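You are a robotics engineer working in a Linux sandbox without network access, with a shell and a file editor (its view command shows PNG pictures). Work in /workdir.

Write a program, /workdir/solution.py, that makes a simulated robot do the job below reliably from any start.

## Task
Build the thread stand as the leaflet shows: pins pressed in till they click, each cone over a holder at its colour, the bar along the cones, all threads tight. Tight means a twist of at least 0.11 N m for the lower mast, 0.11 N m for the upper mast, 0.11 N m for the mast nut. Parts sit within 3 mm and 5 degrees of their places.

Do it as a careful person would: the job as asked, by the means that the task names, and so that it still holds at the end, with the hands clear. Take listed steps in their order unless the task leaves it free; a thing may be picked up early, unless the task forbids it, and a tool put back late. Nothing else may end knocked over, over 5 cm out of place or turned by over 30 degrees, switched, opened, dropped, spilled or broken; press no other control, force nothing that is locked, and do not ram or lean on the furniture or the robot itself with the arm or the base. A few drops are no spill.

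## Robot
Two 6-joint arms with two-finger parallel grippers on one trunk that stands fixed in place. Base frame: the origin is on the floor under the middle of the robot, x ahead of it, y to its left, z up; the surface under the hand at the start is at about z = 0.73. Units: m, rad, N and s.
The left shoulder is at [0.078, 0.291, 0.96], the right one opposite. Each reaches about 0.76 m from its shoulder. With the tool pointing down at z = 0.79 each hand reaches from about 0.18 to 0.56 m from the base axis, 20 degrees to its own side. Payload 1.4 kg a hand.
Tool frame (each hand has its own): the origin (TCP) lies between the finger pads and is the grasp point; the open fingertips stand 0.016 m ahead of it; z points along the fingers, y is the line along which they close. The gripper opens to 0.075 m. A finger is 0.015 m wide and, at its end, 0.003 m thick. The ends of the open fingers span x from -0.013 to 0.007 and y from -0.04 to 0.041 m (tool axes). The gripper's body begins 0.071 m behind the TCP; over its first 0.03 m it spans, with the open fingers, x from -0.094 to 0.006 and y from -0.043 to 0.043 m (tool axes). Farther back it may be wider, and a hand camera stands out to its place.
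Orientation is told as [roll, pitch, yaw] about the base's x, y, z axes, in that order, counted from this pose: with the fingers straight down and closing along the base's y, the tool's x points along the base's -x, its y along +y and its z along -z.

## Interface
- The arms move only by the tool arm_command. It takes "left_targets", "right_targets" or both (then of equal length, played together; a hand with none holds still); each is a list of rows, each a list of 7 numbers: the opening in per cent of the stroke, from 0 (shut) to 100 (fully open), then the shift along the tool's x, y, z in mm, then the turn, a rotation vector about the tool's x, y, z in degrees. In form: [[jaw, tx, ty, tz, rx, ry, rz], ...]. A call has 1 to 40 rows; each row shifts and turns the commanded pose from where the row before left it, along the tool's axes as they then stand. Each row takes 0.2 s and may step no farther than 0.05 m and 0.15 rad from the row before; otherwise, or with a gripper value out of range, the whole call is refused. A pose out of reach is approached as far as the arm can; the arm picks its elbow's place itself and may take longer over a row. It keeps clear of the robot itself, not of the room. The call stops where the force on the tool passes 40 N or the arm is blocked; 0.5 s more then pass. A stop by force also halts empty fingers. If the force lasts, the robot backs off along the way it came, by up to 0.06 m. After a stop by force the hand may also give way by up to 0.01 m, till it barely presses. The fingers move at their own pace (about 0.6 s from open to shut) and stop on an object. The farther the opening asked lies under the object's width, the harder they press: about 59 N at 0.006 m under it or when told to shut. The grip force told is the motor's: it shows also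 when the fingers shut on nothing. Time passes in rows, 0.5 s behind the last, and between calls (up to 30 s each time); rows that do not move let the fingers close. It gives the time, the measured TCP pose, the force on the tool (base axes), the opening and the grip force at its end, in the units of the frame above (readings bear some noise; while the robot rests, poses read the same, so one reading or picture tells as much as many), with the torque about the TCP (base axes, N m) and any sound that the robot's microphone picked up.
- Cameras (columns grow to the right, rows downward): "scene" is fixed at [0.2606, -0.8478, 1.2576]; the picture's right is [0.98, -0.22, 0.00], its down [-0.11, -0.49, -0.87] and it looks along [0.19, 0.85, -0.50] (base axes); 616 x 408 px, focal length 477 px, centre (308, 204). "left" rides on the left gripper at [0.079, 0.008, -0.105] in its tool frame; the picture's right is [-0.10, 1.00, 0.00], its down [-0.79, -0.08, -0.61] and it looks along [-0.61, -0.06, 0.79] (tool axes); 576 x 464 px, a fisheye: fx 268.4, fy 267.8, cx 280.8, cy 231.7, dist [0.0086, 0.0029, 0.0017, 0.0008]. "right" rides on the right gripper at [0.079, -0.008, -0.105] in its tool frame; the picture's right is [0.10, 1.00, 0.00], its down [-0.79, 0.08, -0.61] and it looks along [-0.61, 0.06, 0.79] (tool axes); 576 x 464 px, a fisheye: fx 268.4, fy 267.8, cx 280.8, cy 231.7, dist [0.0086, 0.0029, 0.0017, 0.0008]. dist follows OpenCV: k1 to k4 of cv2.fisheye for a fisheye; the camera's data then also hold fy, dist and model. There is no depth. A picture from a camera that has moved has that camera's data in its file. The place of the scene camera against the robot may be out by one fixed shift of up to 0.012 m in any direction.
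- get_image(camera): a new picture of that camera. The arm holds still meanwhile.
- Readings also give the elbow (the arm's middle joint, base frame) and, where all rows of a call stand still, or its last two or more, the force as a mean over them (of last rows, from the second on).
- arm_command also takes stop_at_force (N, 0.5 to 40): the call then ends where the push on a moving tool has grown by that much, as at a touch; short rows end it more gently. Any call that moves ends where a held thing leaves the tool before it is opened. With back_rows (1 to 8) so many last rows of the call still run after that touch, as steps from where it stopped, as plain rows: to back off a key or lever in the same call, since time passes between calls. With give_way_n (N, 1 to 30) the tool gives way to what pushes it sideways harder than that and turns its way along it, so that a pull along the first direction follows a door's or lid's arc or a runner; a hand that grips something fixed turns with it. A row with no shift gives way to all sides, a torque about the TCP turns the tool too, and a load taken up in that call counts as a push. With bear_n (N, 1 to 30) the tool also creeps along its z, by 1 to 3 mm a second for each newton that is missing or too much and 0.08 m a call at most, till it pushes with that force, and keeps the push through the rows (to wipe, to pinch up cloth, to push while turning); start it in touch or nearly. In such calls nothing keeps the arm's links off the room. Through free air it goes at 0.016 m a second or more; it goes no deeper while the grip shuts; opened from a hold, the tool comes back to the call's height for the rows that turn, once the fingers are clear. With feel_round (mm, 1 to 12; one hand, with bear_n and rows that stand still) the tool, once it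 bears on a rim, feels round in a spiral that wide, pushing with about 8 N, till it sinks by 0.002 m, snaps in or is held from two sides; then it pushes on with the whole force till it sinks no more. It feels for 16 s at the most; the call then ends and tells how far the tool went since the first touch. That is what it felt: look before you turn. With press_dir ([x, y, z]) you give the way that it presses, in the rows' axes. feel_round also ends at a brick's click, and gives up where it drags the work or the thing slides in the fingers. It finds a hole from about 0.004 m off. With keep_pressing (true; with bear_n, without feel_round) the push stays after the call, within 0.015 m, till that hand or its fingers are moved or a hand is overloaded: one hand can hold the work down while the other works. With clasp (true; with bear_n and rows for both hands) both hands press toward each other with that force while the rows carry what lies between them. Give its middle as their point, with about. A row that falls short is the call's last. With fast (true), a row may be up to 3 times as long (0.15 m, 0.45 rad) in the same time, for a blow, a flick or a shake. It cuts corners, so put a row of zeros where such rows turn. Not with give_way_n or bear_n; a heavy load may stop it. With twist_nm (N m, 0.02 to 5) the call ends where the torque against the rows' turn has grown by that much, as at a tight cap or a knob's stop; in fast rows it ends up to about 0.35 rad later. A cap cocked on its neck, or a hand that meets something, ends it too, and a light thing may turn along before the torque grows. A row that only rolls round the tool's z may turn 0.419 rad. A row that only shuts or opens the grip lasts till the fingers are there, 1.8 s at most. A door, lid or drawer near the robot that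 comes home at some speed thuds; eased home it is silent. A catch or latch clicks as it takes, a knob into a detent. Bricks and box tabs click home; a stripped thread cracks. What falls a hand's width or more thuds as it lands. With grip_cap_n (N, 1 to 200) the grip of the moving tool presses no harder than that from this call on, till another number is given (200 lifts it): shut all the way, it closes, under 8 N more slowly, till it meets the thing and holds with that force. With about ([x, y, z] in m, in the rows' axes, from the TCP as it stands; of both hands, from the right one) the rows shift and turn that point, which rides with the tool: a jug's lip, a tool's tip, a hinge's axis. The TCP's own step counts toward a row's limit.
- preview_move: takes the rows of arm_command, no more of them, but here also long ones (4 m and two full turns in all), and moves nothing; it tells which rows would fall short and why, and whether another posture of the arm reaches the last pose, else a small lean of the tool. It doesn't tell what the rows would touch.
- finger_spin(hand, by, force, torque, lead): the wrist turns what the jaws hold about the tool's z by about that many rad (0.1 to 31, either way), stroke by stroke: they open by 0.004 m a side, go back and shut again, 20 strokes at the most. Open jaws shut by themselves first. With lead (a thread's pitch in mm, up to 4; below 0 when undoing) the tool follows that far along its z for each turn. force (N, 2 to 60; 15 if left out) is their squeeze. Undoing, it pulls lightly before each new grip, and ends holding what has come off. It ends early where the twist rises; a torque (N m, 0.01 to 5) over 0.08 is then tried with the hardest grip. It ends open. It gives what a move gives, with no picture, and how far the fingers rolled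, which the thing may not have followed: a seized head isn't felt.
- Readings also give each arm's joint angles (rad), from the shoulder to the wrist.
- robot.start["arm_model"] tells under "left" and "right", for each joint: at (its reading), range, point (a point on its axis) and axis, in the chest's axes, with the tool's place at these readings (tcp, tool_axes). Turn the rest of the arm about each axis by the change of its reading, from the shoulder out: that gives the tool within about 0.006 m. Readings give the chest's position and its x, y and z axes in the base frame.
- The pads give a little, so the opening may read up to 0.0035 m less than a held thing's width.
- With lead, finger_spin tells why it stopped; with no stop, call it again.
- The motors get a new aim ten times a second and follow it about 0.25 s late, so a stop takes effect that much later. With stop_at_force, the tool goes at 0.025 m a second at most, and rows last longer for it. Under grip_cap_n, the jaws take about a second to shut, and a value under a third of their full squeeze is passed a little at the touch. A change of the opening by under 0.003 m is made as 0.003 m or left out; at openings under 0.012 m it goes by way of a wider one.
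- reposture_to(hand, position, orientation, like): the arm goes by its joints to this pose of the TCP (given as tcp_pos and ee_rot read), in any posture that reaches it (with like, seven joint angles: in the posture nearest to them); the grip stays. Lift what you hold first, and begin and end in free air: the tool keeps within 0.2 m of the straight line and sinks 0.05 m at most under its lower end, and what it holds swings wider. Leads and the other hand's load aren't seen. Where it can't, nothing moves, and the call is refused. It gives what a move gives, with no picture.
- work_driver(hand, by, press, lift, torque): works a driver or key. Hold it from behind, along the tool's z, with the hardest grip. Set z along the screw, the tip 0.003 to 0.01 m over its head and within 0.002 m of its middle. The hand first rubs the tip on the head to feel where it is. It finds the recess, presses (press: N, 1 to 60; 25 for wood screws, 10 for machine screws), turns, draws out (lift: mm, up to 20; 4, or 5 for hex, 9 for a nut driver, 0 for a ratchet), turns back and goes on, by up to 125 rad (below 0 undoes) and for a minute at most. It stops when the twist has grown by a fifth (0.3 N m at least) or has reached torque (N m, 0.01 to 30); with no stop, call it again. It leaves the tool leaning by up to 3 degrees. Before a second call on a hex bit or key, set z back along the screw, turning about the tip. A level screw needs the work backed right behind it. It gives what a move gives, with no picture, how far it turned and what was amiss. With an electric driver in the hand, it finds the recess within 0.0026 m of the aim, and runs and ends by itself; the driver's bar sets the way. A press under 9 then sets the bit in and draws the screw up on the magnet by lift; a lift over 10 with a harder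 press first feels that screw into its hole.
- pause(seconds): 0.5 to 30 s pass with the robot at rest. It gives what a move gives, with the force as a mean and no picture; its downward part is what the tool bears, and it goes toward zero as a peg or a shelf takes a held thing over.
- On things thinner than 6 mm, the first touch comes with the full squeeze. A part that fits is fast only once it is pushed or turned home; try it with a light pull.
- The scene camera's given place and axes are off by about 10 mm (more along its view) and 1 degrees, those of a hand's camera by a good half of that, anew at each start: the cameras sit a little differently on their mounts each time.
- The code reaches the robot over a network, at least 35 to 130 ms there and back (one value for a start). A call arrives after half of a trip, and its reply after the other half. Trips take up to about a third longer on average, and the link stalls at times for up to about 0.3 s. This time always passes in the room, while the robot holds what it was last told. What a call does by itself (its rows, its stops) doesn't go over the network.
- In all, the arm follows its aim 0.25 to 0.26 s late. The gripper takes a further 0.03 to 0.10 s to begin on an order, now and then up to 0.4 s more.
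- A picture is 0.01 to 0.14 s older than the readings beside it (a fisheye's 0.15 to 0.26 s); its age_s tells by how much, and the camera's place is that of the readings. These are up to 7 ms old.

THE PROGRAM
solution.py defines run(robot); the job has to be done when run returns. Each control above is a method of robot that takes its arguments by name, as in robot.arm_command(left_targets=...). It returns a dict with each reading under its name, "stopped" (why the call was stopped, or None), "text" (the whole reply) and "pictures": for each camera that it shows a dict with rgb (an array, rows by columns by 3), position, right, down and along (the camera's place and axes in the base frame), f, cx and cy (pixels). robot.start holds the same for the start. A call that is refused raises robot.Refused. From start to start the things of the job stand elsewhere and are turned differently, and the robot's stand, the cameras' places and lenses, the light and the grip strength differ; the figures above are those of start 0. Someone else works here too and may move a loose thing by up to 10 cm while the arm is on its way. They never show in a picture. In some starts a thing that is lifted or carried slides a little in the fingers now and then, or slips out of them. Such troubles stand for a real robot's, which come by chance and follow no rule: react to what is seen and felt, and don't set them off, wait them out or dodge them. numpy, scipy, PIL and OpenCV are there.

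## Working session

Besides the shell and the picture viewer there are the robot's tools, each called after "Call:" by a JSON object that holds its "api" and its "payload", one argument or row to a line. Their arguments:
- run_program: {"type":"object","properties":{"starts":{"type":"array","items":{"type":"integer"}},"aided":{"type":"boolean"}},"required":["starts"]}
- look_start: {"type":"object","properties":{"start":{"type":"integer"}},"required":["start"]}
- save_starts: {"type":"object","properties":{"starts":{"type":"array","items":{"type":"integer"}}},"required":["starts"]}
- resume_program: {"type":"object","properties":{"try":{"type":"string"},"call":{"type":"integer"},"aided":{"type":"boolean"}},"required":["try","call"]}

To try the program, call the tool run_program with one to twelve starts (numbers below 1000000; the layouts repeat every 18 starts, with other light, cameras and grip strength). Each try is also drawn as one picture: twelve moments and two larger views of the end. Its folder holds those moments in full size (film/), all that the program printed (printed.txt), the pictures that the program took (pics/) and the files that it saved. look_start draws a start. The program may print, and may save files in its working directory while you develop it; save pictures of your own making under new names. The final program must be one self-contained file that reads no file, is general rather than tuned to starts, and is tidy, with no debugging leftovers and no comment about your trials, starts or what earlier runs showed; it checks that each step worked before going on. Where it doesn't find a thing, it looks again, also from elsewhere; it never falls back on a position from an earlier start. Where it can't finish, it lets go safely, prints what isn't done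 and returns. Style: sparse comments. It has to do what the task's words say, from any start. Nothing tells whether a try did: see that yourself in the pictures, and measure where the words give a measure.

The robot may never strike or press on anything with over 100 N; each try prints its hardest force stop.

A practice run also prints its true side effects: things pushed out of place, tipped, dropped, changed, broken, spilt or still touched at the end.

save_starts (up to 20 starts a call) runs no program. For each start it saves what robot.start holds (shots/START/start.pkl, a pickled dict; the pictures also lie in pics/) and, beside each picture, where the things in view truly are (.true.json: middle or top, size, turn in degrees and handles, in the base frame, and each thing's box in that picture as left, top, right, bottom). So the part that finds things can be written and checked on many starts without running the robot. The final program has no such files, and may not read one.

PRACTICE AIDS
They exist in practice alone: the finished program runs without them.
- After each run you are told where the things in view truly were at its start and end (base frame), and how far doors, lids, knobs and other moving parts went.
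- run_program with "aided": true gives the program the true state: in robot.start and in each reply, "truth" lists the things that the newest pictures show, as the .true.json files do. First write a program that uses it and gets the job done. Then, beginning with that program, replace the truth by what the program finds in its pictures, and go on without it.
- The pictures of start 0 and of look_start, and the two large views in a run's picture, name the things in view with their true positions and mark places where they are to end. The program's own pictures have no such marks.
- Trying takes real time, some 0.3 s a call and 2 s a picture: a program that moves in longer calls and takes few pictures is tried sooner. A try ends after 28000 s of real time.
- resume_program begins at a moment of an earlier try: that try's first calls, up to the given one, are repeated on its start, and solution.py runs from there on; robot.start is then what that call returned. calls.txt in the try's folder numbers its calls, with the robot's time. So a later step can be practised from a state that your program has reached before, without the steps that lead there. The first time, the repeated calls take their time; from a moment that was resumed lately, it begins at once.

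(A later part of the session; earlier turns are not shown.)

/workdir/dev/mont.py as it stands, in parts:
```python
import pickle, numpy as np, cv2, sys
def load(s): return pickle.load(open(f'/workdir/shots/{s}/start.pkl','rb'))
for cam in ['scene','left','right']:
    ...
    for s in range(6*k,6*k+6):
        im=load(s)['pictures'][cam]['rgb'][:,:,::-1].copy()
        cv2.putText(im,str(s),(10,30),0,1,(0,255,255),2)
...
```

View /workdir/v/m_scene0.png

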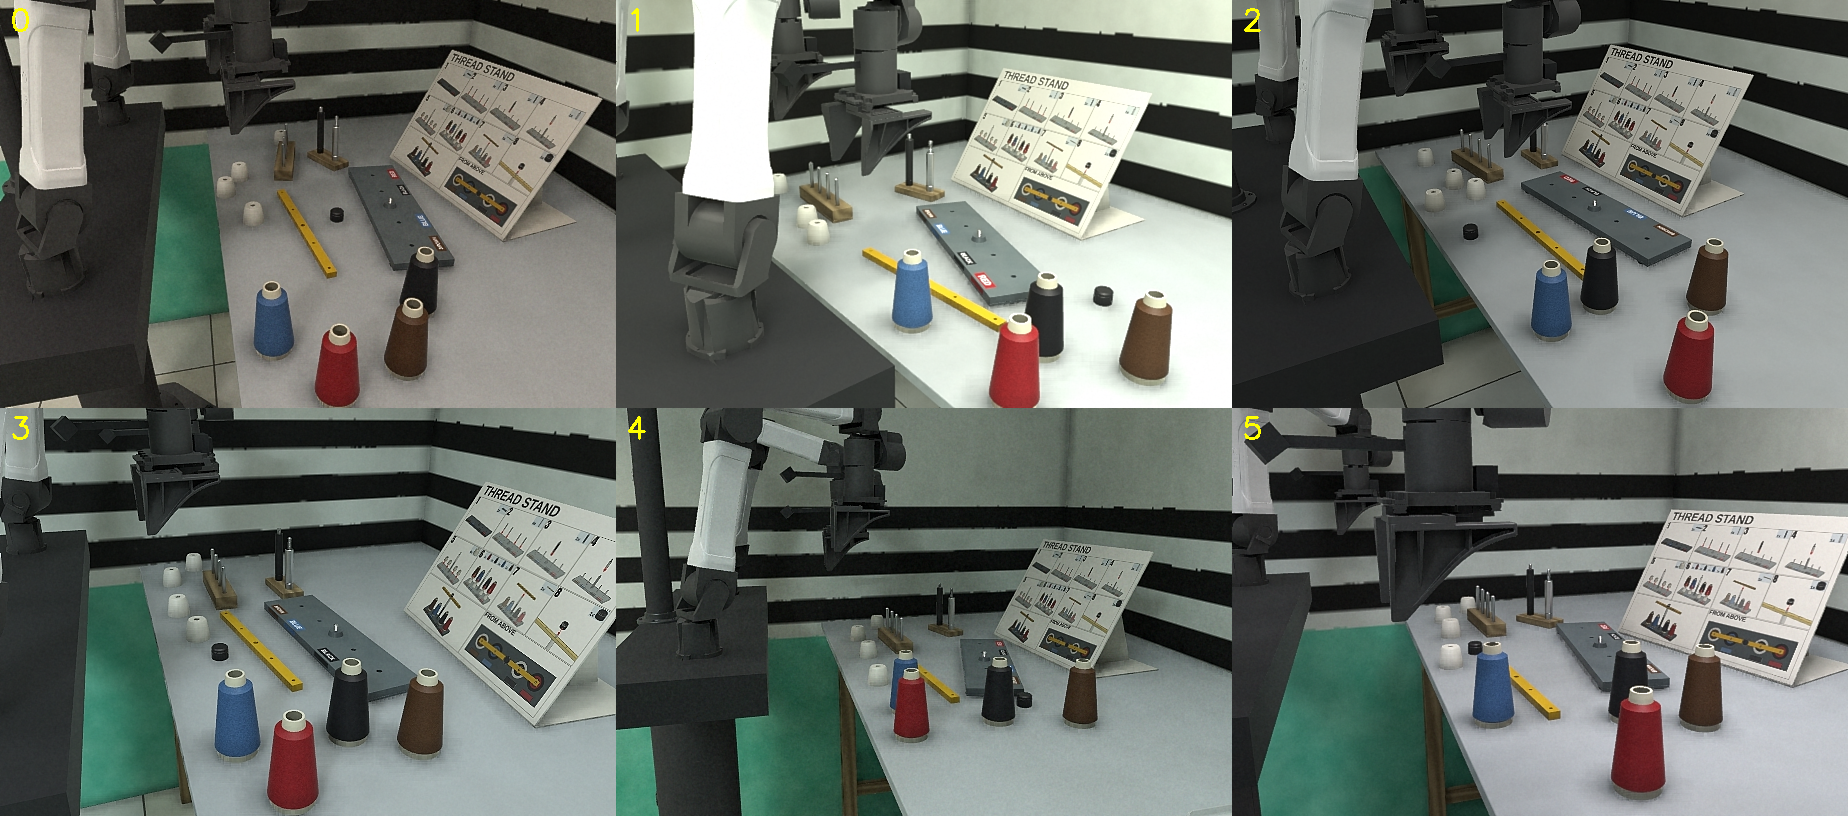

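View /workdir/v/leaf.png

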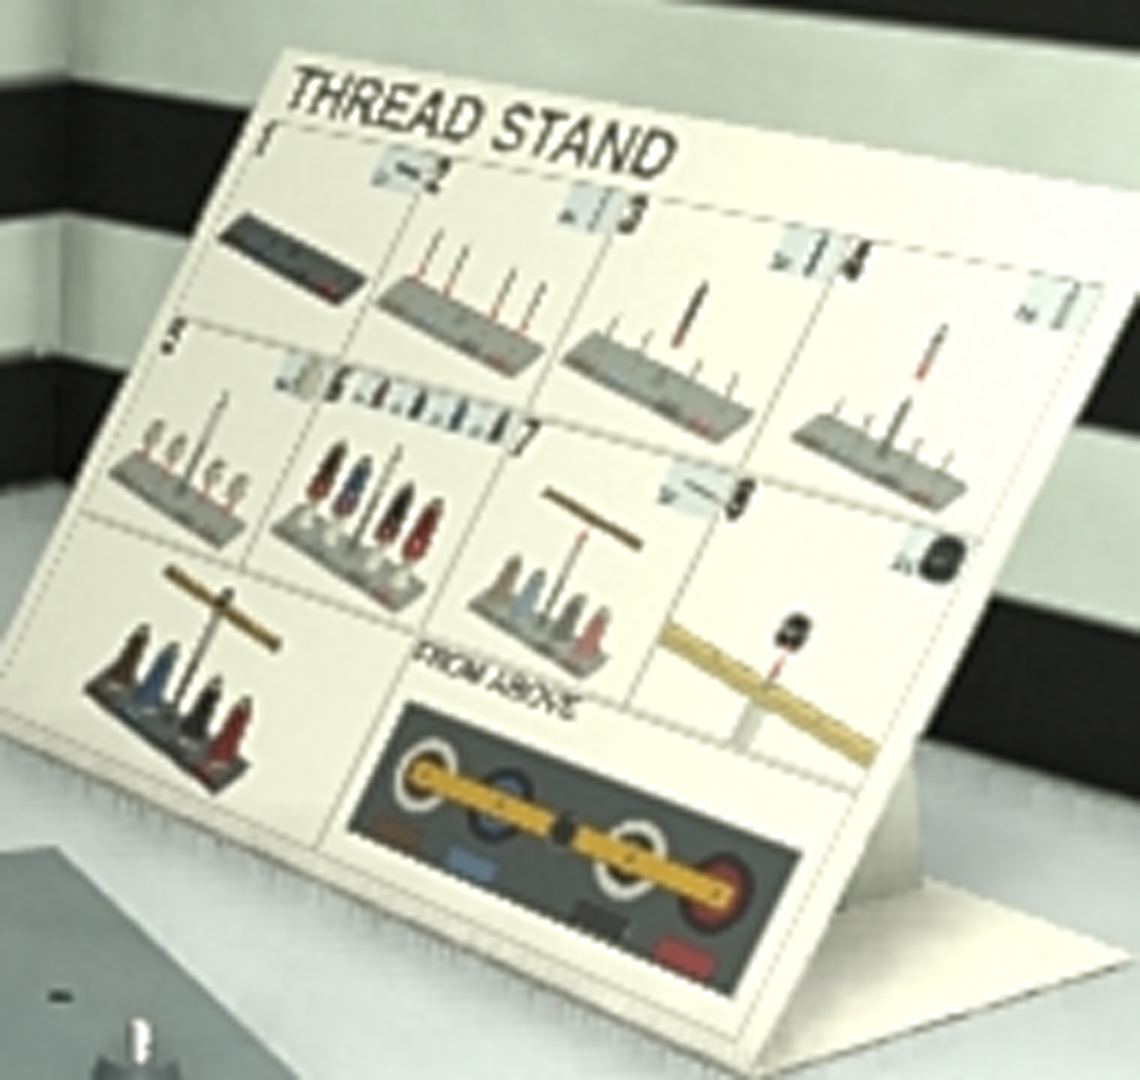

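View /workdir/v/m_scene1.png

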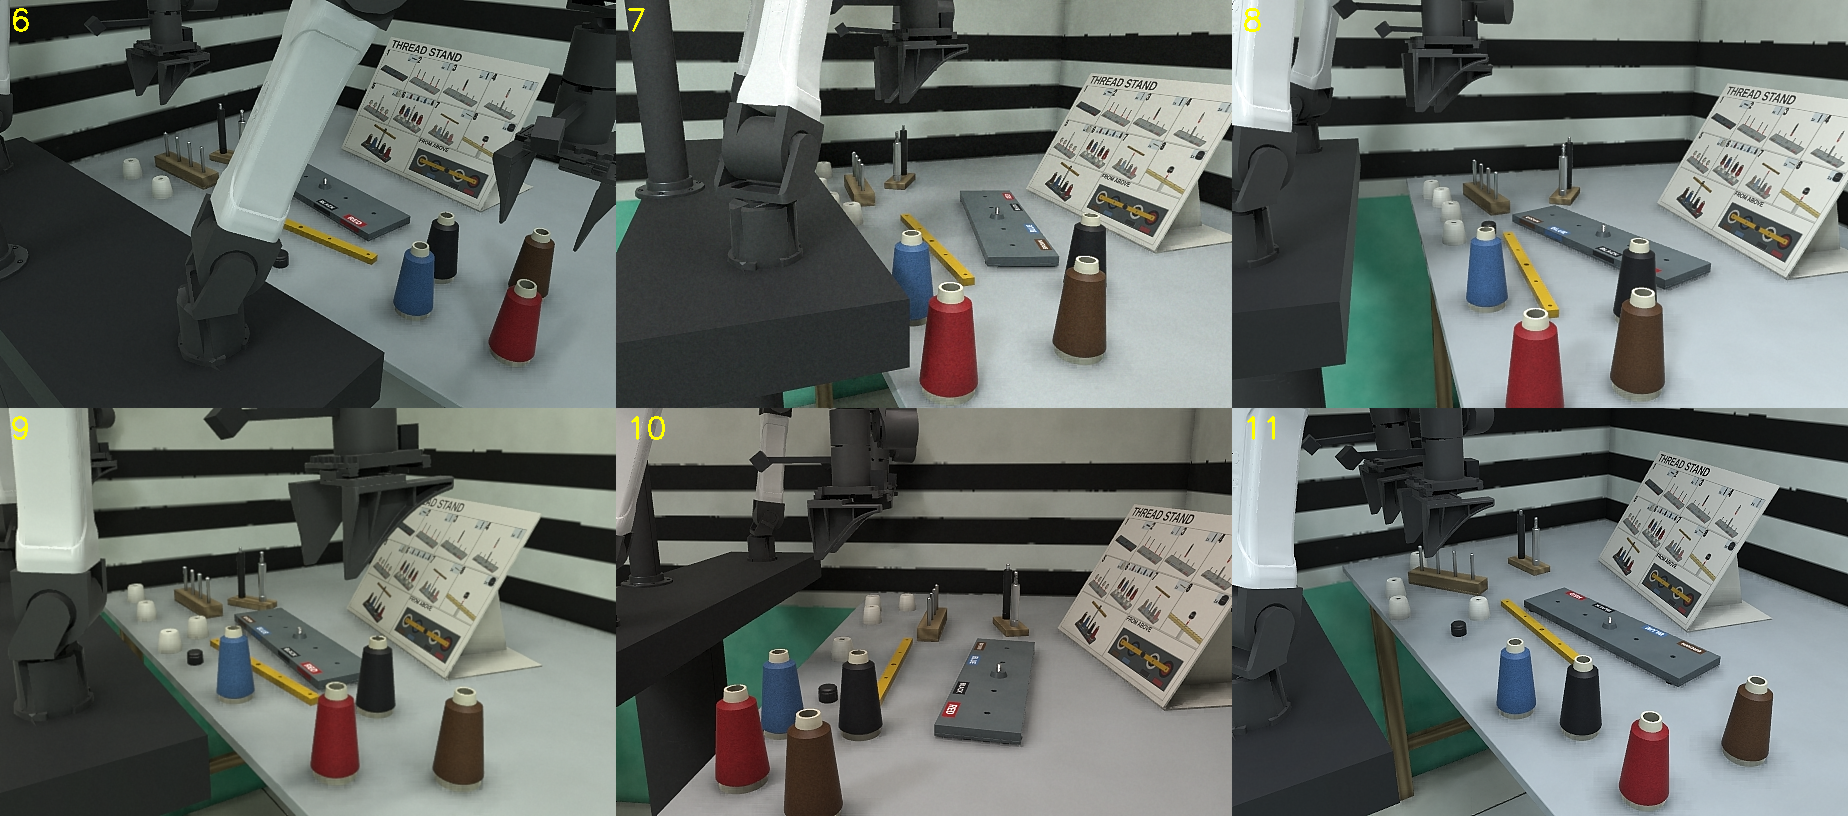

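View /workdir/v/m_scene2.png

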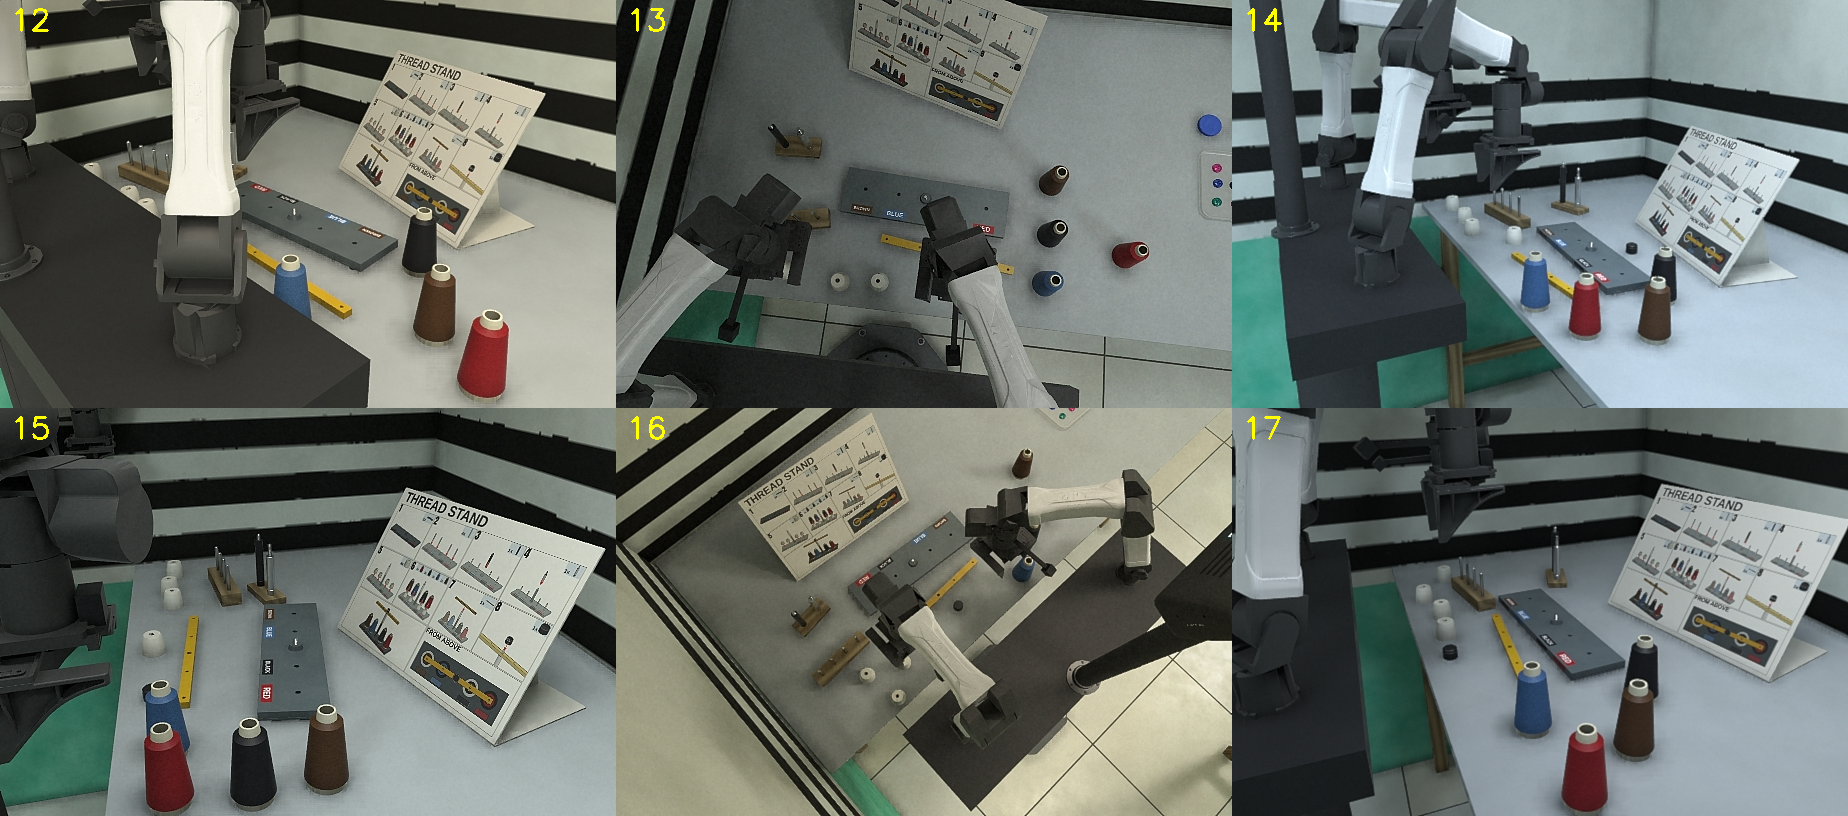

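View /workdir/v/m_left0.png

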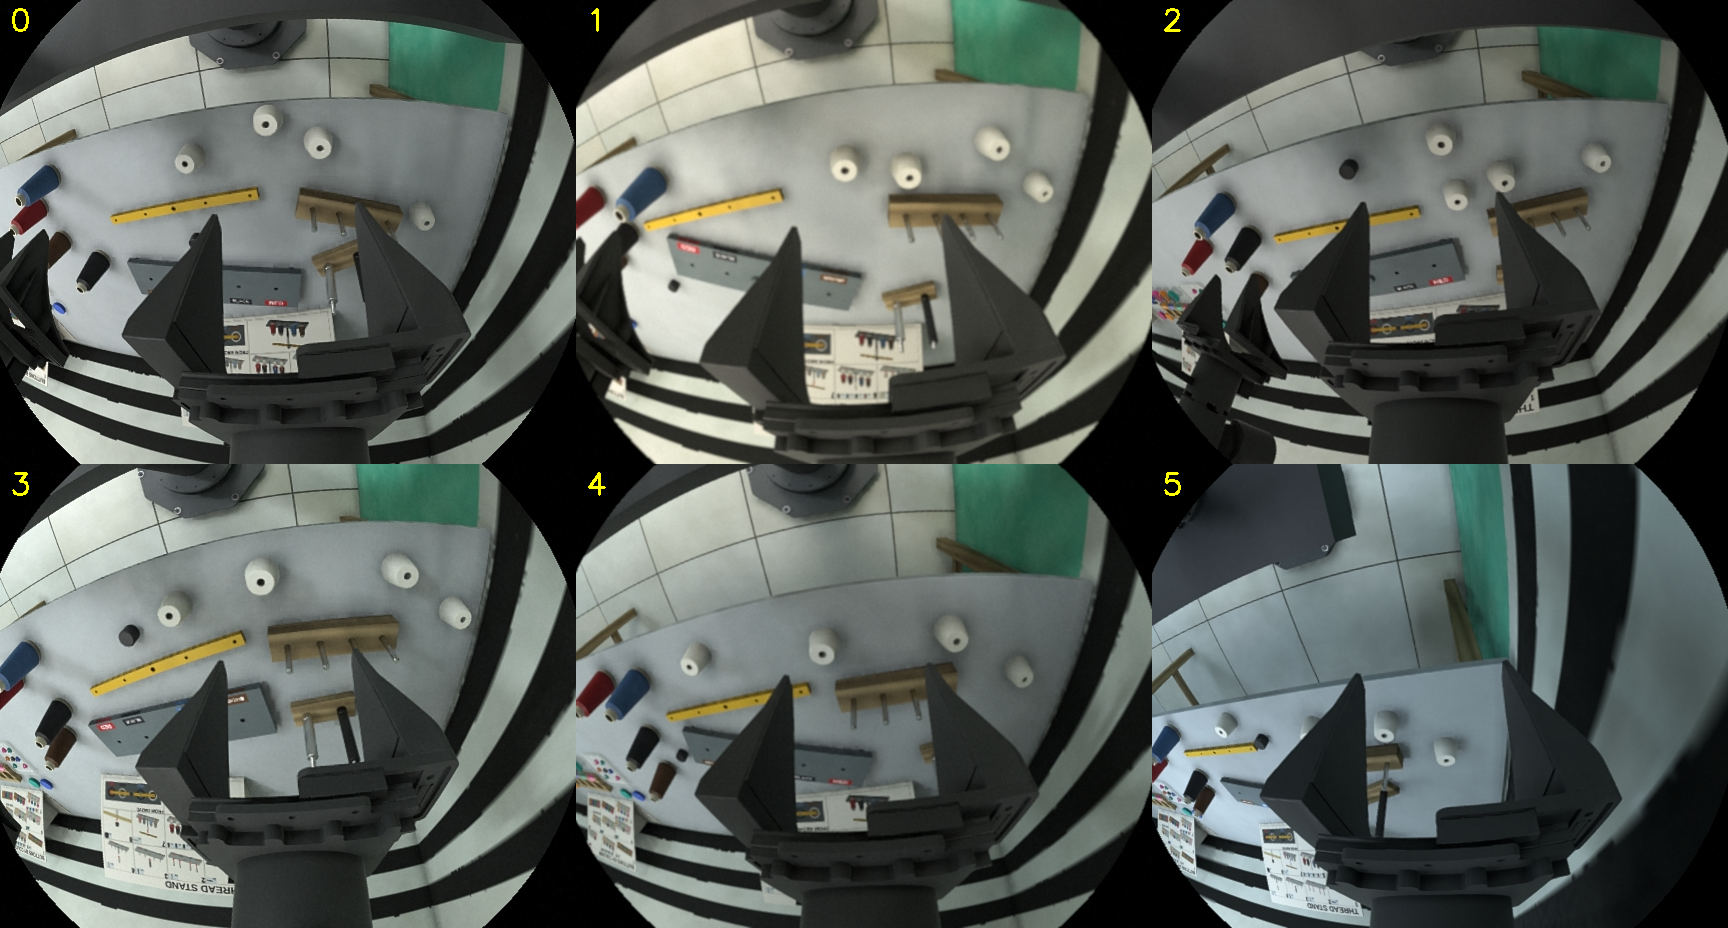

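```bash
cd /workdir; cat > dev/lay.py <<'E'
import json, numpy as np, cv2, pickle
def things(s):
    T={}
    for cam in ['scene','left','right']:
        for t in json.load(open(f'/workdir/shots/{s}/pics/000_{cam}.true.json'))['things']:
            T[(t['name'],tuple(t['centre']))]=t
    return list(T.values())
if __name__=='__main__':
  ims=[]
  names=set()
  for s in range(18):
    im=np.full((400,500,3),255,np.uint8)
    def P(x,y): return (int(250-y*400),int(400-x*400))
    for t in things(s):
        names.add(t['name'])
        x,y,z=t['centre']
        r=((P(x,y)),(t['size'][1]*400,t['size'][0]*400),-t['yaw'])
        col={'red':(0,0,255),'blu':(255,0,0),'bro':(30,70,130),'bla':(0,0,0),'thr':(0,200,255),'mas':(255,0,255),'low':(0,0,0),'upp':(150,150,150)}.get(t['name'][:3],(0,150,0))
        cv2.polylines(im,[cv2.boxPoints(r).astype(np.int32)],True,col,2)
    d=pickle.load(open(f'/workdir/shots/{s}/start.pkl','rb'))
    for h in ['left','right']:
        p=d['arm_model'][h]['point'][0]
        cv2.circle(im,P(p[0],p[1]),4,(0,0,0),-1)
        cv2.circle(im,P(p[0],p[1]),int(.6*400),(200,200,200),1)
    cv2.putText(im,str(s),(10,30),0,1,(0,0,0),2)
    cv2.rectangle(im,(0,0),(499,399),(0,0,0))
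    ims.append(im)
    print(s,[ (t['centre'],t['yaw']) for t in things(s) if t['name'] in('cone stand base','mast nut','lower mast')],d['chest position'],d['arm_model']['left']['point'][0], d['pictures']['scene']['position'], round(d['pictures']['scene']['f']),d['pictures']['left']['f'],d['pictures']['left']['rgb'].shape)
  ims+= [np.full((400,500,3),255,np.uint8)]*2
  cv2.imwrite('/workdir/v/lay.png',np.vstack([np.hstack(ims[4*i:4*i+4]) for i in range(5)]))
  print(names)
  for s in range(18):
    for t in things(s):
        if 'nut' in t['name']: print(t)
E
python3 dev/lay.py
```

```text
0 [([0.63, -0.038, 0.749], 85.0), ([0.551, 0.269, 0.807], 25.0)] [0.0, 0.0001, 0.9599] [0.06, 0.3, -0.0409] [ 0.2606 -0.8478  1.2576] 477 268.4 (464, 576, 3)
1 [([0.573, -0.108, 0.749], -111.0), ([0.667, 0.216, 0.807], 14.0)] [0.0001, 0.0, 0.9602] [0.06, 0.3, -0.0409] [-0.0755 -0.7829  1.1755] 560 268.4 (464, 576, 3)
2 [([0.583, -0.115, 0.749], 97.0), ([0.622, 0.238, 0.807], 1.0)] [-0.0002, -0.0, 0.96] [0.06, 0.3, -0.0409] [ 0.0529 -0.8906  1.2413] 517 268.4 (464, 576, 3)
3 [([0.567, -0.02, 0.749], -85.0), ([0.565, 0.296, 0.807], 5.0)] [0.0002, 0.0001, 0.9599] [0.06, 0.3, -0.0409] [ 0.2207 -0.7944  1.1636] 526 268.4 (464, 576, 3)
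4 [([0.636, -0.1, 0.749], 73.0), ([0.641, 0.284, 0.807], 16.0)] [0.0001, -0.0, 0.9601] [0.06, 0.3, -0.0409] [ 0.1734 -1.2341  1.1017] 560 268.4 (464, 576, 3)
5 [([0.697, 0.01, 0.749], 80.0), ([0.652, 0.324, 0.807], 27.0)] [0.0, 0.0, 0.9601] [0.06, 0.3, -0.0409] [ 0.2526 -0.9309  1.0602] 560 268.4 (464, 576, 3)
6 [([0.572, 0.001, 0.749], -99.0), ([0.556, 0.307, 0.807], 14.0)] [0.0, 0.0001, 0.9601] [0.06, 0.3, -0.0409] [-0.1712 -0.6316  1.2297] 517 268.4 (464, 576, 3)
7 [([0.499, 0.046, 0.749], 73.0), ([0.437, 0.441, 0.807], -32.0)] [-0.0, 0.0001, 0.9601] [0.06, 0.3, -0.0409] [ 0.038  -0.8168  1.0789] 553 268.4 (464, 576, 3)
8 [([0.575, -0.048, 0.749], -68.0), ([0.628, 0.285, 0.807], -31.0)] [0.0, -0.0, 0.96] [0.06, 0.3, -0.0409] [ 0.2163 -0.9355  1.0948] 560 268.4 (464, 576, 3)
9 [([0.515, 0.008, 0.749], -95.0), ([0.553, 0.326, 0.807], 27.0)] [0.0002, 0.0, 0.9599] [0.06, 0.3, -0.0409] [ 0.0015 -0.8291  1.1064] 560 268.4 (464, 576, 3)
10 [([0.611, -0.138, 0.749], -97.0), ([0.64, 0.226, 0.807], 14.0)] [0.0, -0.0, 0.9599] [0.06, 0.3, -0.0409] [ 0.5939 -0.9819  1.0642] 560 268.4 (464, 576, 3)
11 [([0.653, -0.156, 0.749], 97.0), ([0.703, 0.264, 0.807], 5.0)] [-0.0001, 0.0, 0.9599] [0.06, 0.3, -0.0409] [ 0.0624 -0.8627  1.2062] 549 268.4 (464, 576, 3)
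12 [([0.455, 0.005, 0.749], 95.0), ([0.489, 0.345, 0.807], 20.0)] [-0.0, 0.0, 0.9603] [0.06, 0.3, -0.0409] [-0.1936 -0.7113  1.2488] 560 268.4 (464, 576, 3)
13 [([0.531, -0.088, 0.749], -93.0), ([0.635, 0.267, 0.807], 2.0)] [0.0001, -0.0, 0.96] [0.06, 0.3, -0.0409] [ 0.258  -0.1291  1.8667] 480 268.4 (464, 576, 3)
14 [([0.569, -0.099, 0.749], -94.0), ([0.691, 0.266, 0.807], 19.0)] [-0.0, -0.0002, 0.9599] [0.06, 0.3, -0.0409] [-0.0594 -1.1316  1.2407] 560 268.4 (464, 576, 3)
15 [([0.618, 0.011, 0.749], -101.0), ([0.611, 0.326, 0.807], 14.0)] [-0.0001, -0.0001, 0.9599] [0.06, 0.3, -0.0409] [ 0.4297 -0.8544  1.2354] 560 268.4 (464, 576, 3)
16 [([0.517, 0.079, 0.749], 86.0), ([0.585, 0.433, 0.807], 8.0)] [-0.0001, -0.0001, 0.9598] [0.06, 0.3, -0.0409] [0.1057 0.4325 2.1018] 491 268.4 (464, 576, 3)
17 [([0.548, -0.019, 0.749], -88.0), ([0.679, 0.285, 0.807], -19.0)] [-0.0, 0.0, 0.96] [0.06, 0.3, -0.0409] [ 0.2031 -0.8725  1.212 ] 492 268.4 (464, 576, 3)
{'cone holder', 'black thread cone', 'cone stand base', 'red thread cone', 'lower mast', 'upper mast', 'blue thread cone', 'spool pin', 'brown thread cone', 'thread guide bar'}
```

View /workdir/v/lay.png

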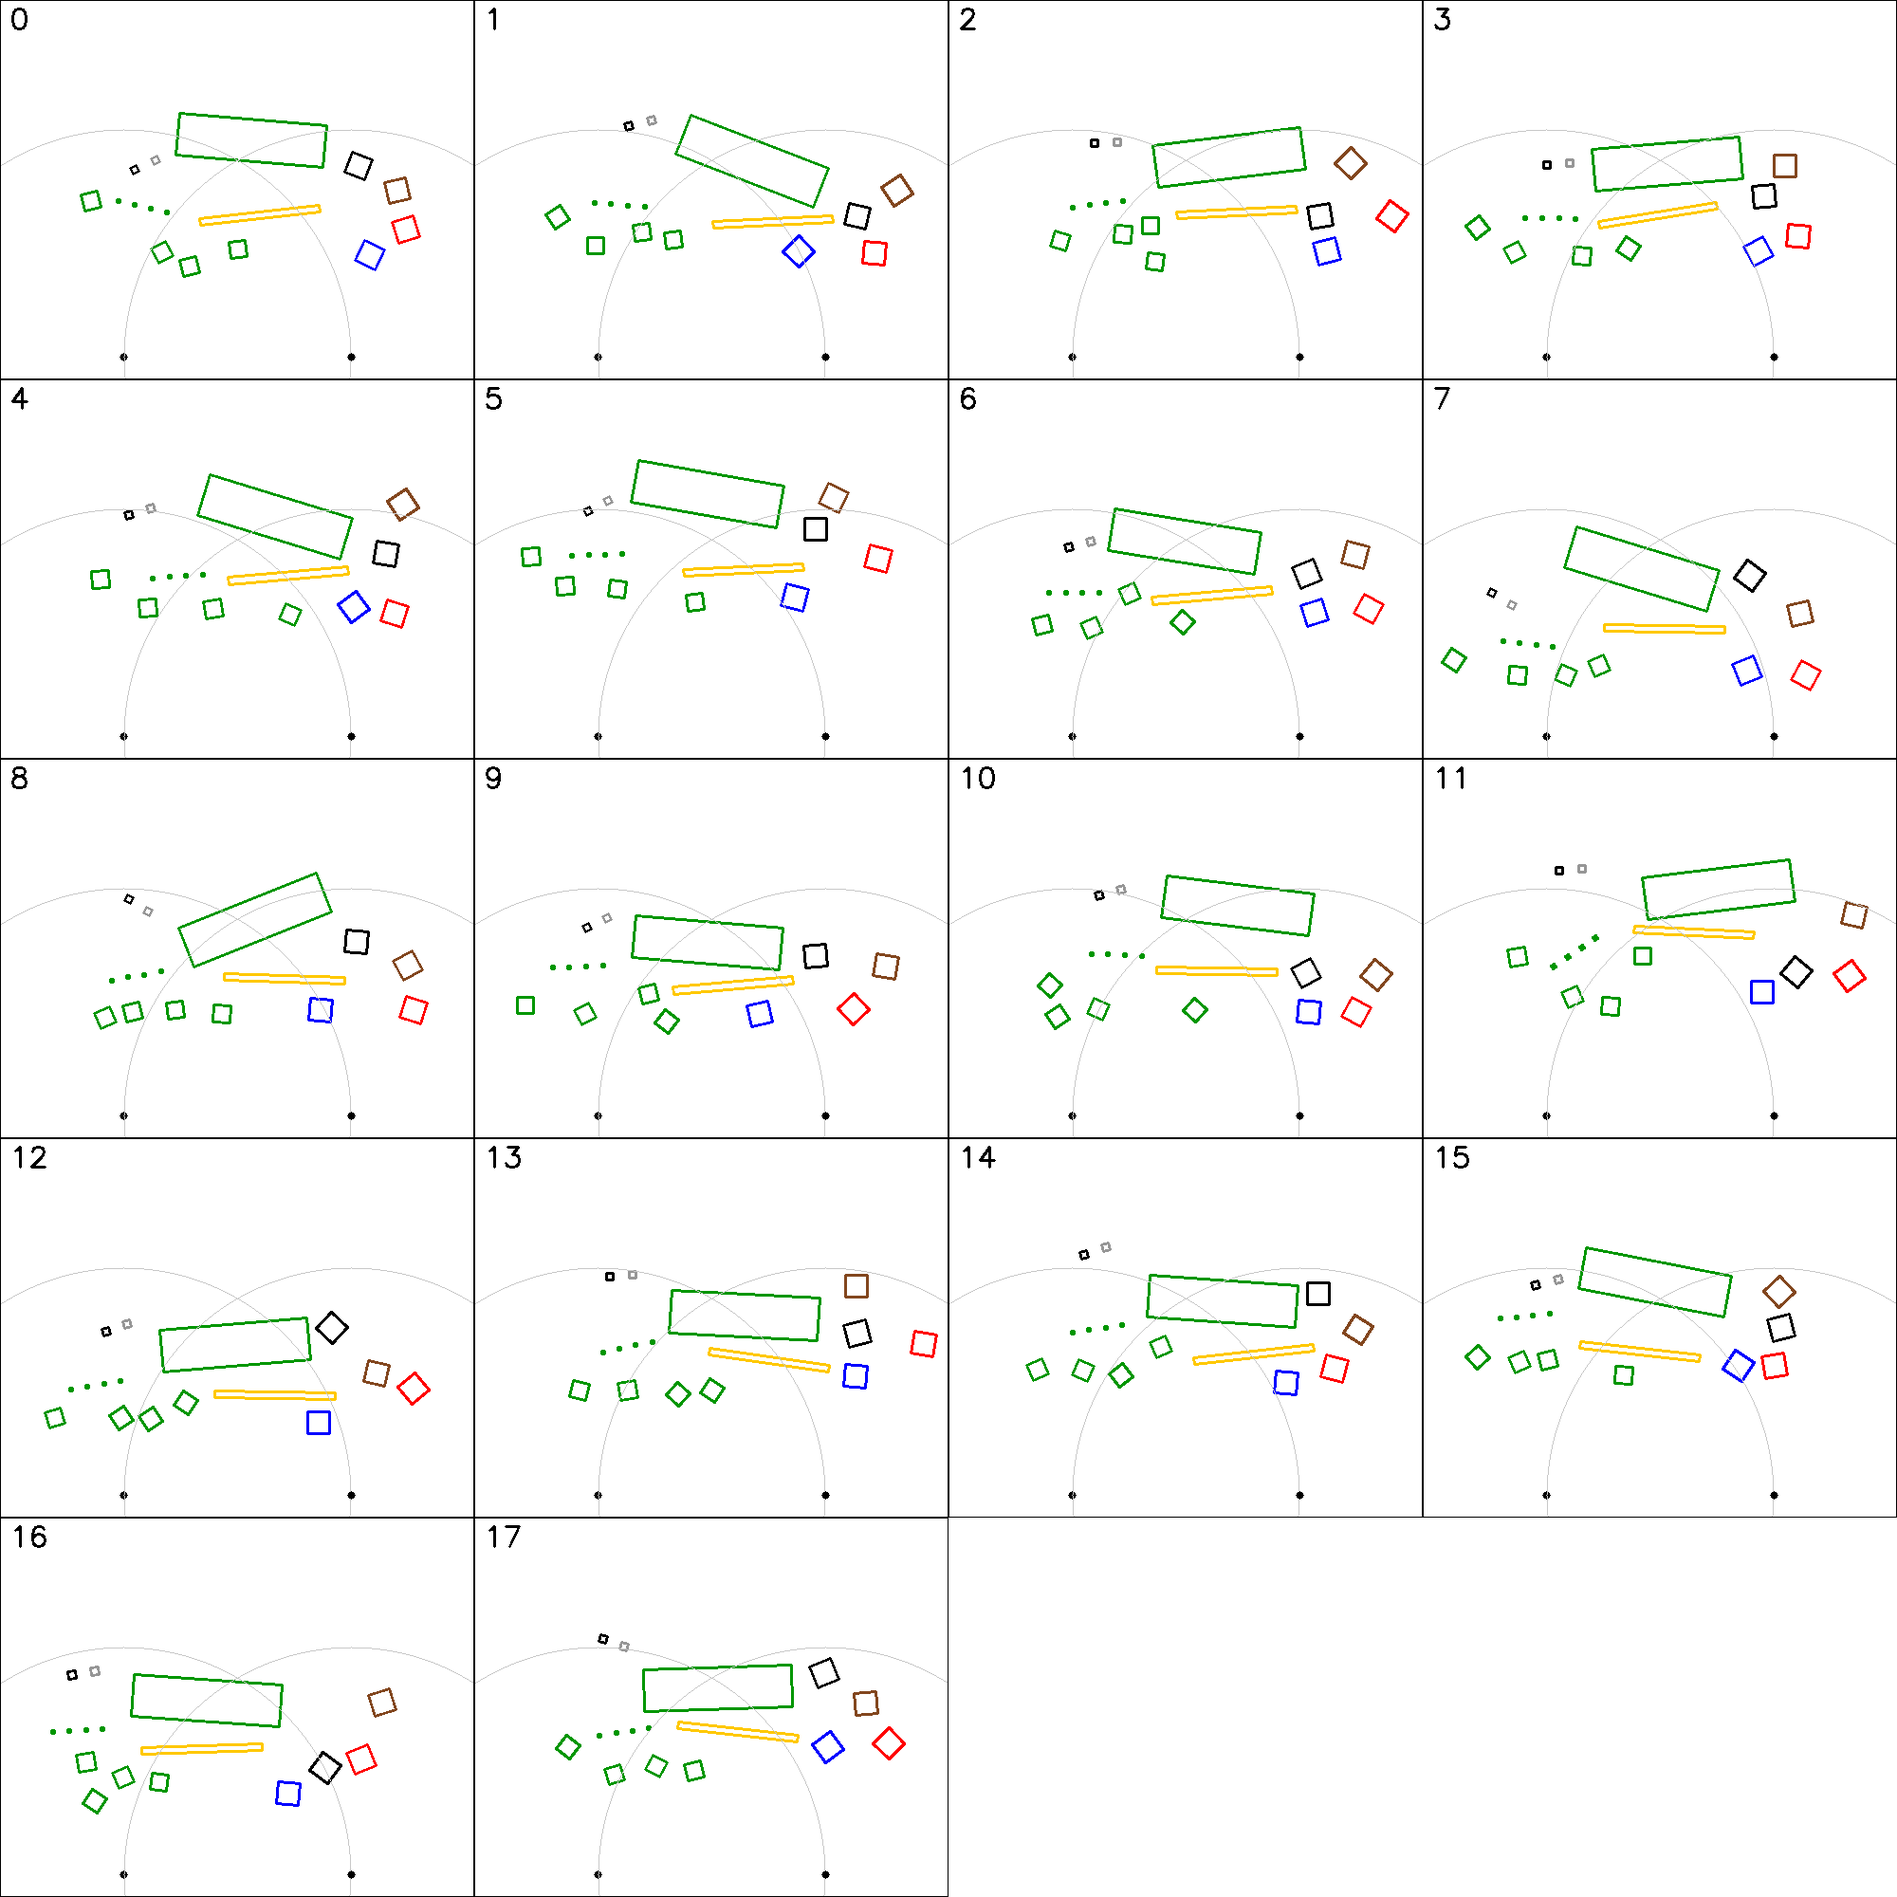

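```bash
cd /workdir; cat > dev/kin.py <<'E'
import numpy as np, pickle
from scipy.spatial.transform import Rotation as Rot
R0=np.diag([-1.,1,-1])
def rotv(v): return Rot.from_rotvec(v).as_matrix()
def rpy(e): return Rot.from_euler('xyz',e).as_matrix()@R0
class Kin:
    def __init__(s,m,chest):
        i=[0,1,3,4,5,6]
        s.q0=np.array(m['at'])[i]; s.lim=np.array(m['range'])[i]
        s.pt=np.array(m['point'])[i]+chest; s.ax=np.array(m['axis'])[i]; s.ax/=np.linalg.norm(s.ax,axis=1)[:,None]
        s.p=np.array(m['tcp'])+chest; s.R=np.array(m['tool_axes']).T
    def fk(s,q,full=False):
        R=np.eye(3); t=np.zeros(3); P=[];A=[]
        for k in range(6):
            P.append(R@s.pt[k]+t); A.append(R@s.ax[k])
            Q=rotv(s.ax[k]*(q[k]-s.q0[k])); t=t+R@(s.pt[k]-Q@s.pt[k]); R=R@Q
        p=R@s.p+t; R=R@s.R
        return (p,R,np.array(P),np.array(A)) if full else (p,R)
    def ik(s,p,R,q=None):
        q=s.q0.copy() if q is None else q.copy()
        for it in range(60):
            pp,RR,P,A=s.fk(q,True)
            e=np.r_[p-pp,0.3*Rot.from_matrix(R@RR.T).as_rotvec()]
            if np.linalg.norm(e)<1e-4: break
            J=np.vstack([np.cross(A,pp-P).T,0.3*A.T])
            dq=J.T@np.linalg.solve(J@J.T+1e-4*np.eye(6),e)
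            q=np.clip(q+dq*min(1,0.4/np.abs(dq).max()),s.lim[:,0],s.lim[:,1])
        return q,np.linalg.norm(e)
if __name__=='__main__':
    d=pickle.load(open('/workdir/shots/0/start.pkl','rb'))
    K=Kin(d['arm_model']['left'],np.array(d['chest position']))
    p,R,P,A=K.fk(np.array([0,0,np.pi/2,np.pi/2,np.pi/2,0]),True)
    np.set_printoptions(precision=4,suppress=True)
    print(p,R,P,A,sep='\n')
    for tilt in [0,15,30,45,60]:
      for yaw in [0,60,90,110]:
        out=[]
        for z in [0.75,0.80,0.85,0.90,0.95,1.0,1.05]:
            ok=[]
            q=None
            for r in np.arange(0.15,0.8,0.01):
                R=rotv([0,-np.radians(tilt),0])@rpy([0,0,np.radians(yaw)])
                q2,e=K.ik(np.array([0.06+r,0.3,z]),R,q)
                if e<1e-3: ok.append(r); q=q2
            out.append('%.2f:%.2f-%.2f'%(z,min(ok),max(ok)) if ok else '%.2f: none'%z)
        print(tilt,yaw,*out)
E
time python3 dev/kin.py
```

```text
[0.281  0.3001 1.0435]
[[-1.     -0.0001 -0.    ]
 [-0.0001  1.     -0.0001]
 [ 0.     -0.0001 -1.    ]]
[[0.06   0.3001 0.919 ]
 [0.08   0.3    0.9599]
 [0.08   0.3001 1.2238]
 [0.325  0.3001 1.2838]
 [0.3645 0.3001 1.2098]
 [0.325  0.3001 1.1745]]
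[[ 0.      0.     -1.    ]
 [-0.0001  1.      0.    ]
 [-0.0001  1.      0.    ]
 [-0.0001  1.      0.    ]
 [ 1.      0.     -0.    ]
 [ 0.      0.0001  1.    ]]
0 0 0.75:0.15-0.49 0.80:0.15-0.48 0.85:0.15-0.47 0.90:0.15-0.45 0.95:0.15-0.41 1.00:0.15-0.35 1.05: none
0 60 0.75:0.15-0.51 0.80:0.15-0.50 0.85:0.15-0.49 0.90:0.15-0.47 0.95:0.15-0.43 1.00:0.15-0.37 1.05: none
0 90 0.75:0.15-0.53 0.80:0.15-0.52 0.85:0.15-0.51 0.90:0.15-0.49 0.95:0.15-0.45 1.00:0.15-0.39 1.05: none
0 110 0.75:0.15-0.55 0.80:0.15-0.54 0.85:0.15-0.53 0.90:0.15-0.51 0.95:0.15-0.47 1.00:0.15-0.41 1.05: none
15 0 0.75:0.15-0.55 0.80:0.15-0.55 0.85:0.15-0.53 0.90:0.15-0.52 0.95:0.15-0.50 1.00:0.15-0.46 1.05:0.15-0.41
15 60 0.75:0.15-0.57 0.80:0.15-0.57 0.85:0.15-0.56 0.90:0.15-0.54 0.95:0.15-0.52 1.00:0.15-0.49 1.05:0.15-0.43
15 90 0.75:0.16-0.59 0.80:0.15-0.59 0.85:0.15-0.58 0.90:0.15-0.56 0.95:0.15-0.54 1.00:0.15-0.51 1.05:0.15-0.46
15 110 0.75:0.18-0.61 0.80:0.15-0.60 0.85:0.15-0.59 0.90:0.15-0.58 0.95:0.15-0.56 1.00:0.15-0.53 1.05:0.16-0.48
30 0 0.75:0.19-0.61 0.80:0.15-0.61 0.85:0.15-0.60 0.90:0.15-0.59 0.95:0.15-0.57 1.00:0.15-0.54 1.05:0.15-0.50
30 60 0.75:0.20-0.63 0.80:0.18-0.63 0.85:0.15-0.62 0.90:0.15-0.61 0.95:0.15-0.59 1.00:0.15-0.56 1.05:0.15-0.53
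30 90 0.75:0.22-0.65 0.80:0.20-0.65 0.85:0.15-0.64 0.90:0.15-0.63 0.95:0.15-0.61 1.00:0.15-0.59 1.05:0.15-0.56
30 110 0.75:0.23-0.66 0.80:0.22-0.66 0.85:0.15-0.66 0.90:0.15-0.64 0.95:0.15-0.63 1.00:0.15-0.60 1.05:0.15-0.57
45 0 0.75:0.25-0.67 0.80:0.24-0.67 0.85:0.15-0.66 0.90:0.15-0.65 0.95:0.15-0.63 1.00:0.15-0.61 1.05:0.15-0.58
45 60 0.75:0.25-0.68 0.80:0.25-0.68 0.85:0.20-0.68 0.90:0.15-0.67 0.95:0.15-0.65 1.00:0.15-0.63 1.05:0.15-0.61
45 90 0.75:0.26-0.70 0.80:0.27-0.70 0.85:0.24-0.70 0.90:0.15-0.69 0.95:0.15-0.68 1.00:0.15-0.66 1.05:0.15-0.63
45 110 0.75:0.27-0.71 0.80:0.28-0.71 0.85:0.27-0.71 0.90:0.15-0.70 0.95:0.15-0.69 1.00:0.15-0.67 1.05:0.15-0.65
60 0 0.75:0.33-0.72 0.80:0.30-0.72 0.85:0.28-0.72 0.90:0.18-0.71 0.95:0.16-0.70 1.00:0.15-0.68 1.05:0.15-0.66
60 60 0.75:0.35-0.72 0.80:0.30-0.73 0.85:0.30-0.73 0.90:0.15-0.72 0.95:0.15-0.71 1.00:0.15-0.70 1.05:0.15-0.67
60 90 0.75:0.38-0.73 0.80:0.33-0.74 0.85:0.31-0.74 0.90:0.15-0.74 0.95:0.15-0.73 1.00:0.15-0.71 1.05:0.15-0.69
60 110 0.75:0.40-0.74 0.80:0.35-0.74 0.85:0.32-0.75 0.90:0.15-0.74 0.95:0.15-0.74 1.00:0.16-0.73 1.05:0.16-0.71
real	0m39.879s
user	0m39.572s
sys	0m0.119s
```

```bash
cd /workdir; cat > dev/lib0.py <<'E'
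import numpy as np, pickle, time, os
from scipy.spatial.transform import Rotation as Rot
np.set_printoptions(precision=4,suppress=True,linewidth=200)
R0=np.diag([-1.,1,-1])
def rotv(v): return Rot.from_rotvec(v).as_matrix()
def logr(R): return Rot.from_matrix(R).as_rotvec()
def rpy(e): return Rot.from_euler('xyz',e).as_matrix()@R0
LOG=[]
class Arm:
    def __init__(s,robot,name):
        s.r=robot; s.n=name; s.read(robot.start); s.cp=s.p.copy(); s.cR=s.R.copy(); s.jaw=100
        s.j1=np.array([0.06,0.3 if name=='left' else -0.3])
    def read(s,d):
        s.d=d; s.p=np.array(d[s.n+'_tcp_pos']); s.R=rpy(d[s.n+'_ee_rot']); s.f=np.array(d[s.n+'_contact_force']); s.w=d[s.n+'_grip_width']
    def rows(s,p,R,step=0.04,astep=0.13):
        dv=logr(s.cR.T@R); n=int(max(1,np.ceil(np.linalg.norm(p-s.cp)/step),np.ceil(np.linalg.norm(dv)/astep)))
        out=[];Rk=s.cR
        for k in range(n):
            out.append([s.jaw]+list(map(float,Rk.T@(p-s.cp)/n*1000))+list(map(float,np.degrees(dv/n)))); Rk=Rk@rotv(dv/n)
        return out
    def go(s,p,R=None,step=0.04,tag='',still=0,**kw):
        p=np.array(p,float); R=s.cR if R is None else R
        rows=s.rows(p,R,step)+[[s.jaw,0,0,0,0,0,0]]*still; t=time.time()
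        d=s.r.arm_command(**{s.n+'_targets':rows},**kw); s.read(d); s.cp=p; s.cR=R
        print(s.n,tag,'t=%.1f'%d['clock'],'n',len(rows),'cmd',p,'err mm',((s.p-p)*1000).round(1),'deg',np.degrees(logr(s.R@R.T)).round(1),'F',s.f,'w',s.w,d['stopped'],list(d.get('pictures',{})),'real %.2f'%(time.time()-t))
        return d
    def ori(s,p,tilt=0,yaw=0):
        a=np.arctan2(p[1]-s.j1[1],p[0]-s.j1[0])
        return rotv([0,0,a])@rotv([0,-np.radians(tilt),0])@rpy([0,0,np.radians(yaw)])
    def pic(s,cam=None):
        t=time.time(); d=s.r.get_image(camera=cam or s.n); LOG.append(d); print('pic',len(LOG)-1,'real %.2f'%(time.time()-t)); return d
def save(): pickle.dump(LOG,open('log.pkl','wb'))
E
cat > dev/exp1.py <<'E'
def run(robot):
    print(os.getcwd(), list(robot.start))
    L=Arm(robot,'left'); Rr=Arm(robot,'right')
    d=L.go(L.cp+[0,0,-0.05]); print(d['text'])
    for k in range(3): L.go(L.cp)
    for k in range(4): L.go(L.cp+[0.001,0,0])
    for k in range(4): L.go(L.cp+[-0.001,0,0])
    for k in range(4): L.go(L.cp+[0,0.001,0])
    for k in range(4): L.go(L.cp+[0,0,0.001])
    for k in range(4): L.go(L.cp+[0,0,-0.001])
    p=[0.40,0.25,0.90]; L.go(p,L.ori(p,15)); d=L.pic(); print(d['text']); print({k:v for k,v in d.items() if k not in('pictures','text')})
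    p=[0.50,0.25,0.92]; L.go(p,L.ori(p,30)); L.pic()
    p=[0.33,0.17,0.84]; L.go(np.add(p,[0,0,.08]),L.ori(p,0));L.go(p); L.pic()
    p=[0.50,0.05,0.88]; L.go(p,L.ori(p,30)); L.pic()
    p=[0.57,0.0,0.83]; L.go(p,L.ori(p,45)); L.pic()
    p=[0.65,0.05,0.95]; L.go(p,rotv([0,-np.radians(60),0])@R0); L.pic()
    L.jaw=0; L.go(L.cp,still=3); L.pic()
    p=[0.3,0.25,0.98]; L.go(p,L.ori(p,10)); L.pic()
    p=[0.48,-0.08,0.85]; Rr.go(p,Rr.ori(p,20)); Rr.pic(); Rr.pic('scene')
    p=[0.35,-0.35,0.92]; Rr.go(np.add(Rr.cp,[0,0,.08]));Rr.go(p,Rr.ori(p,10)); Rr.pic()
    save()
E
cat dev/lib0.py dev/exp1.py > solution.py
```

```text
(no output)
```

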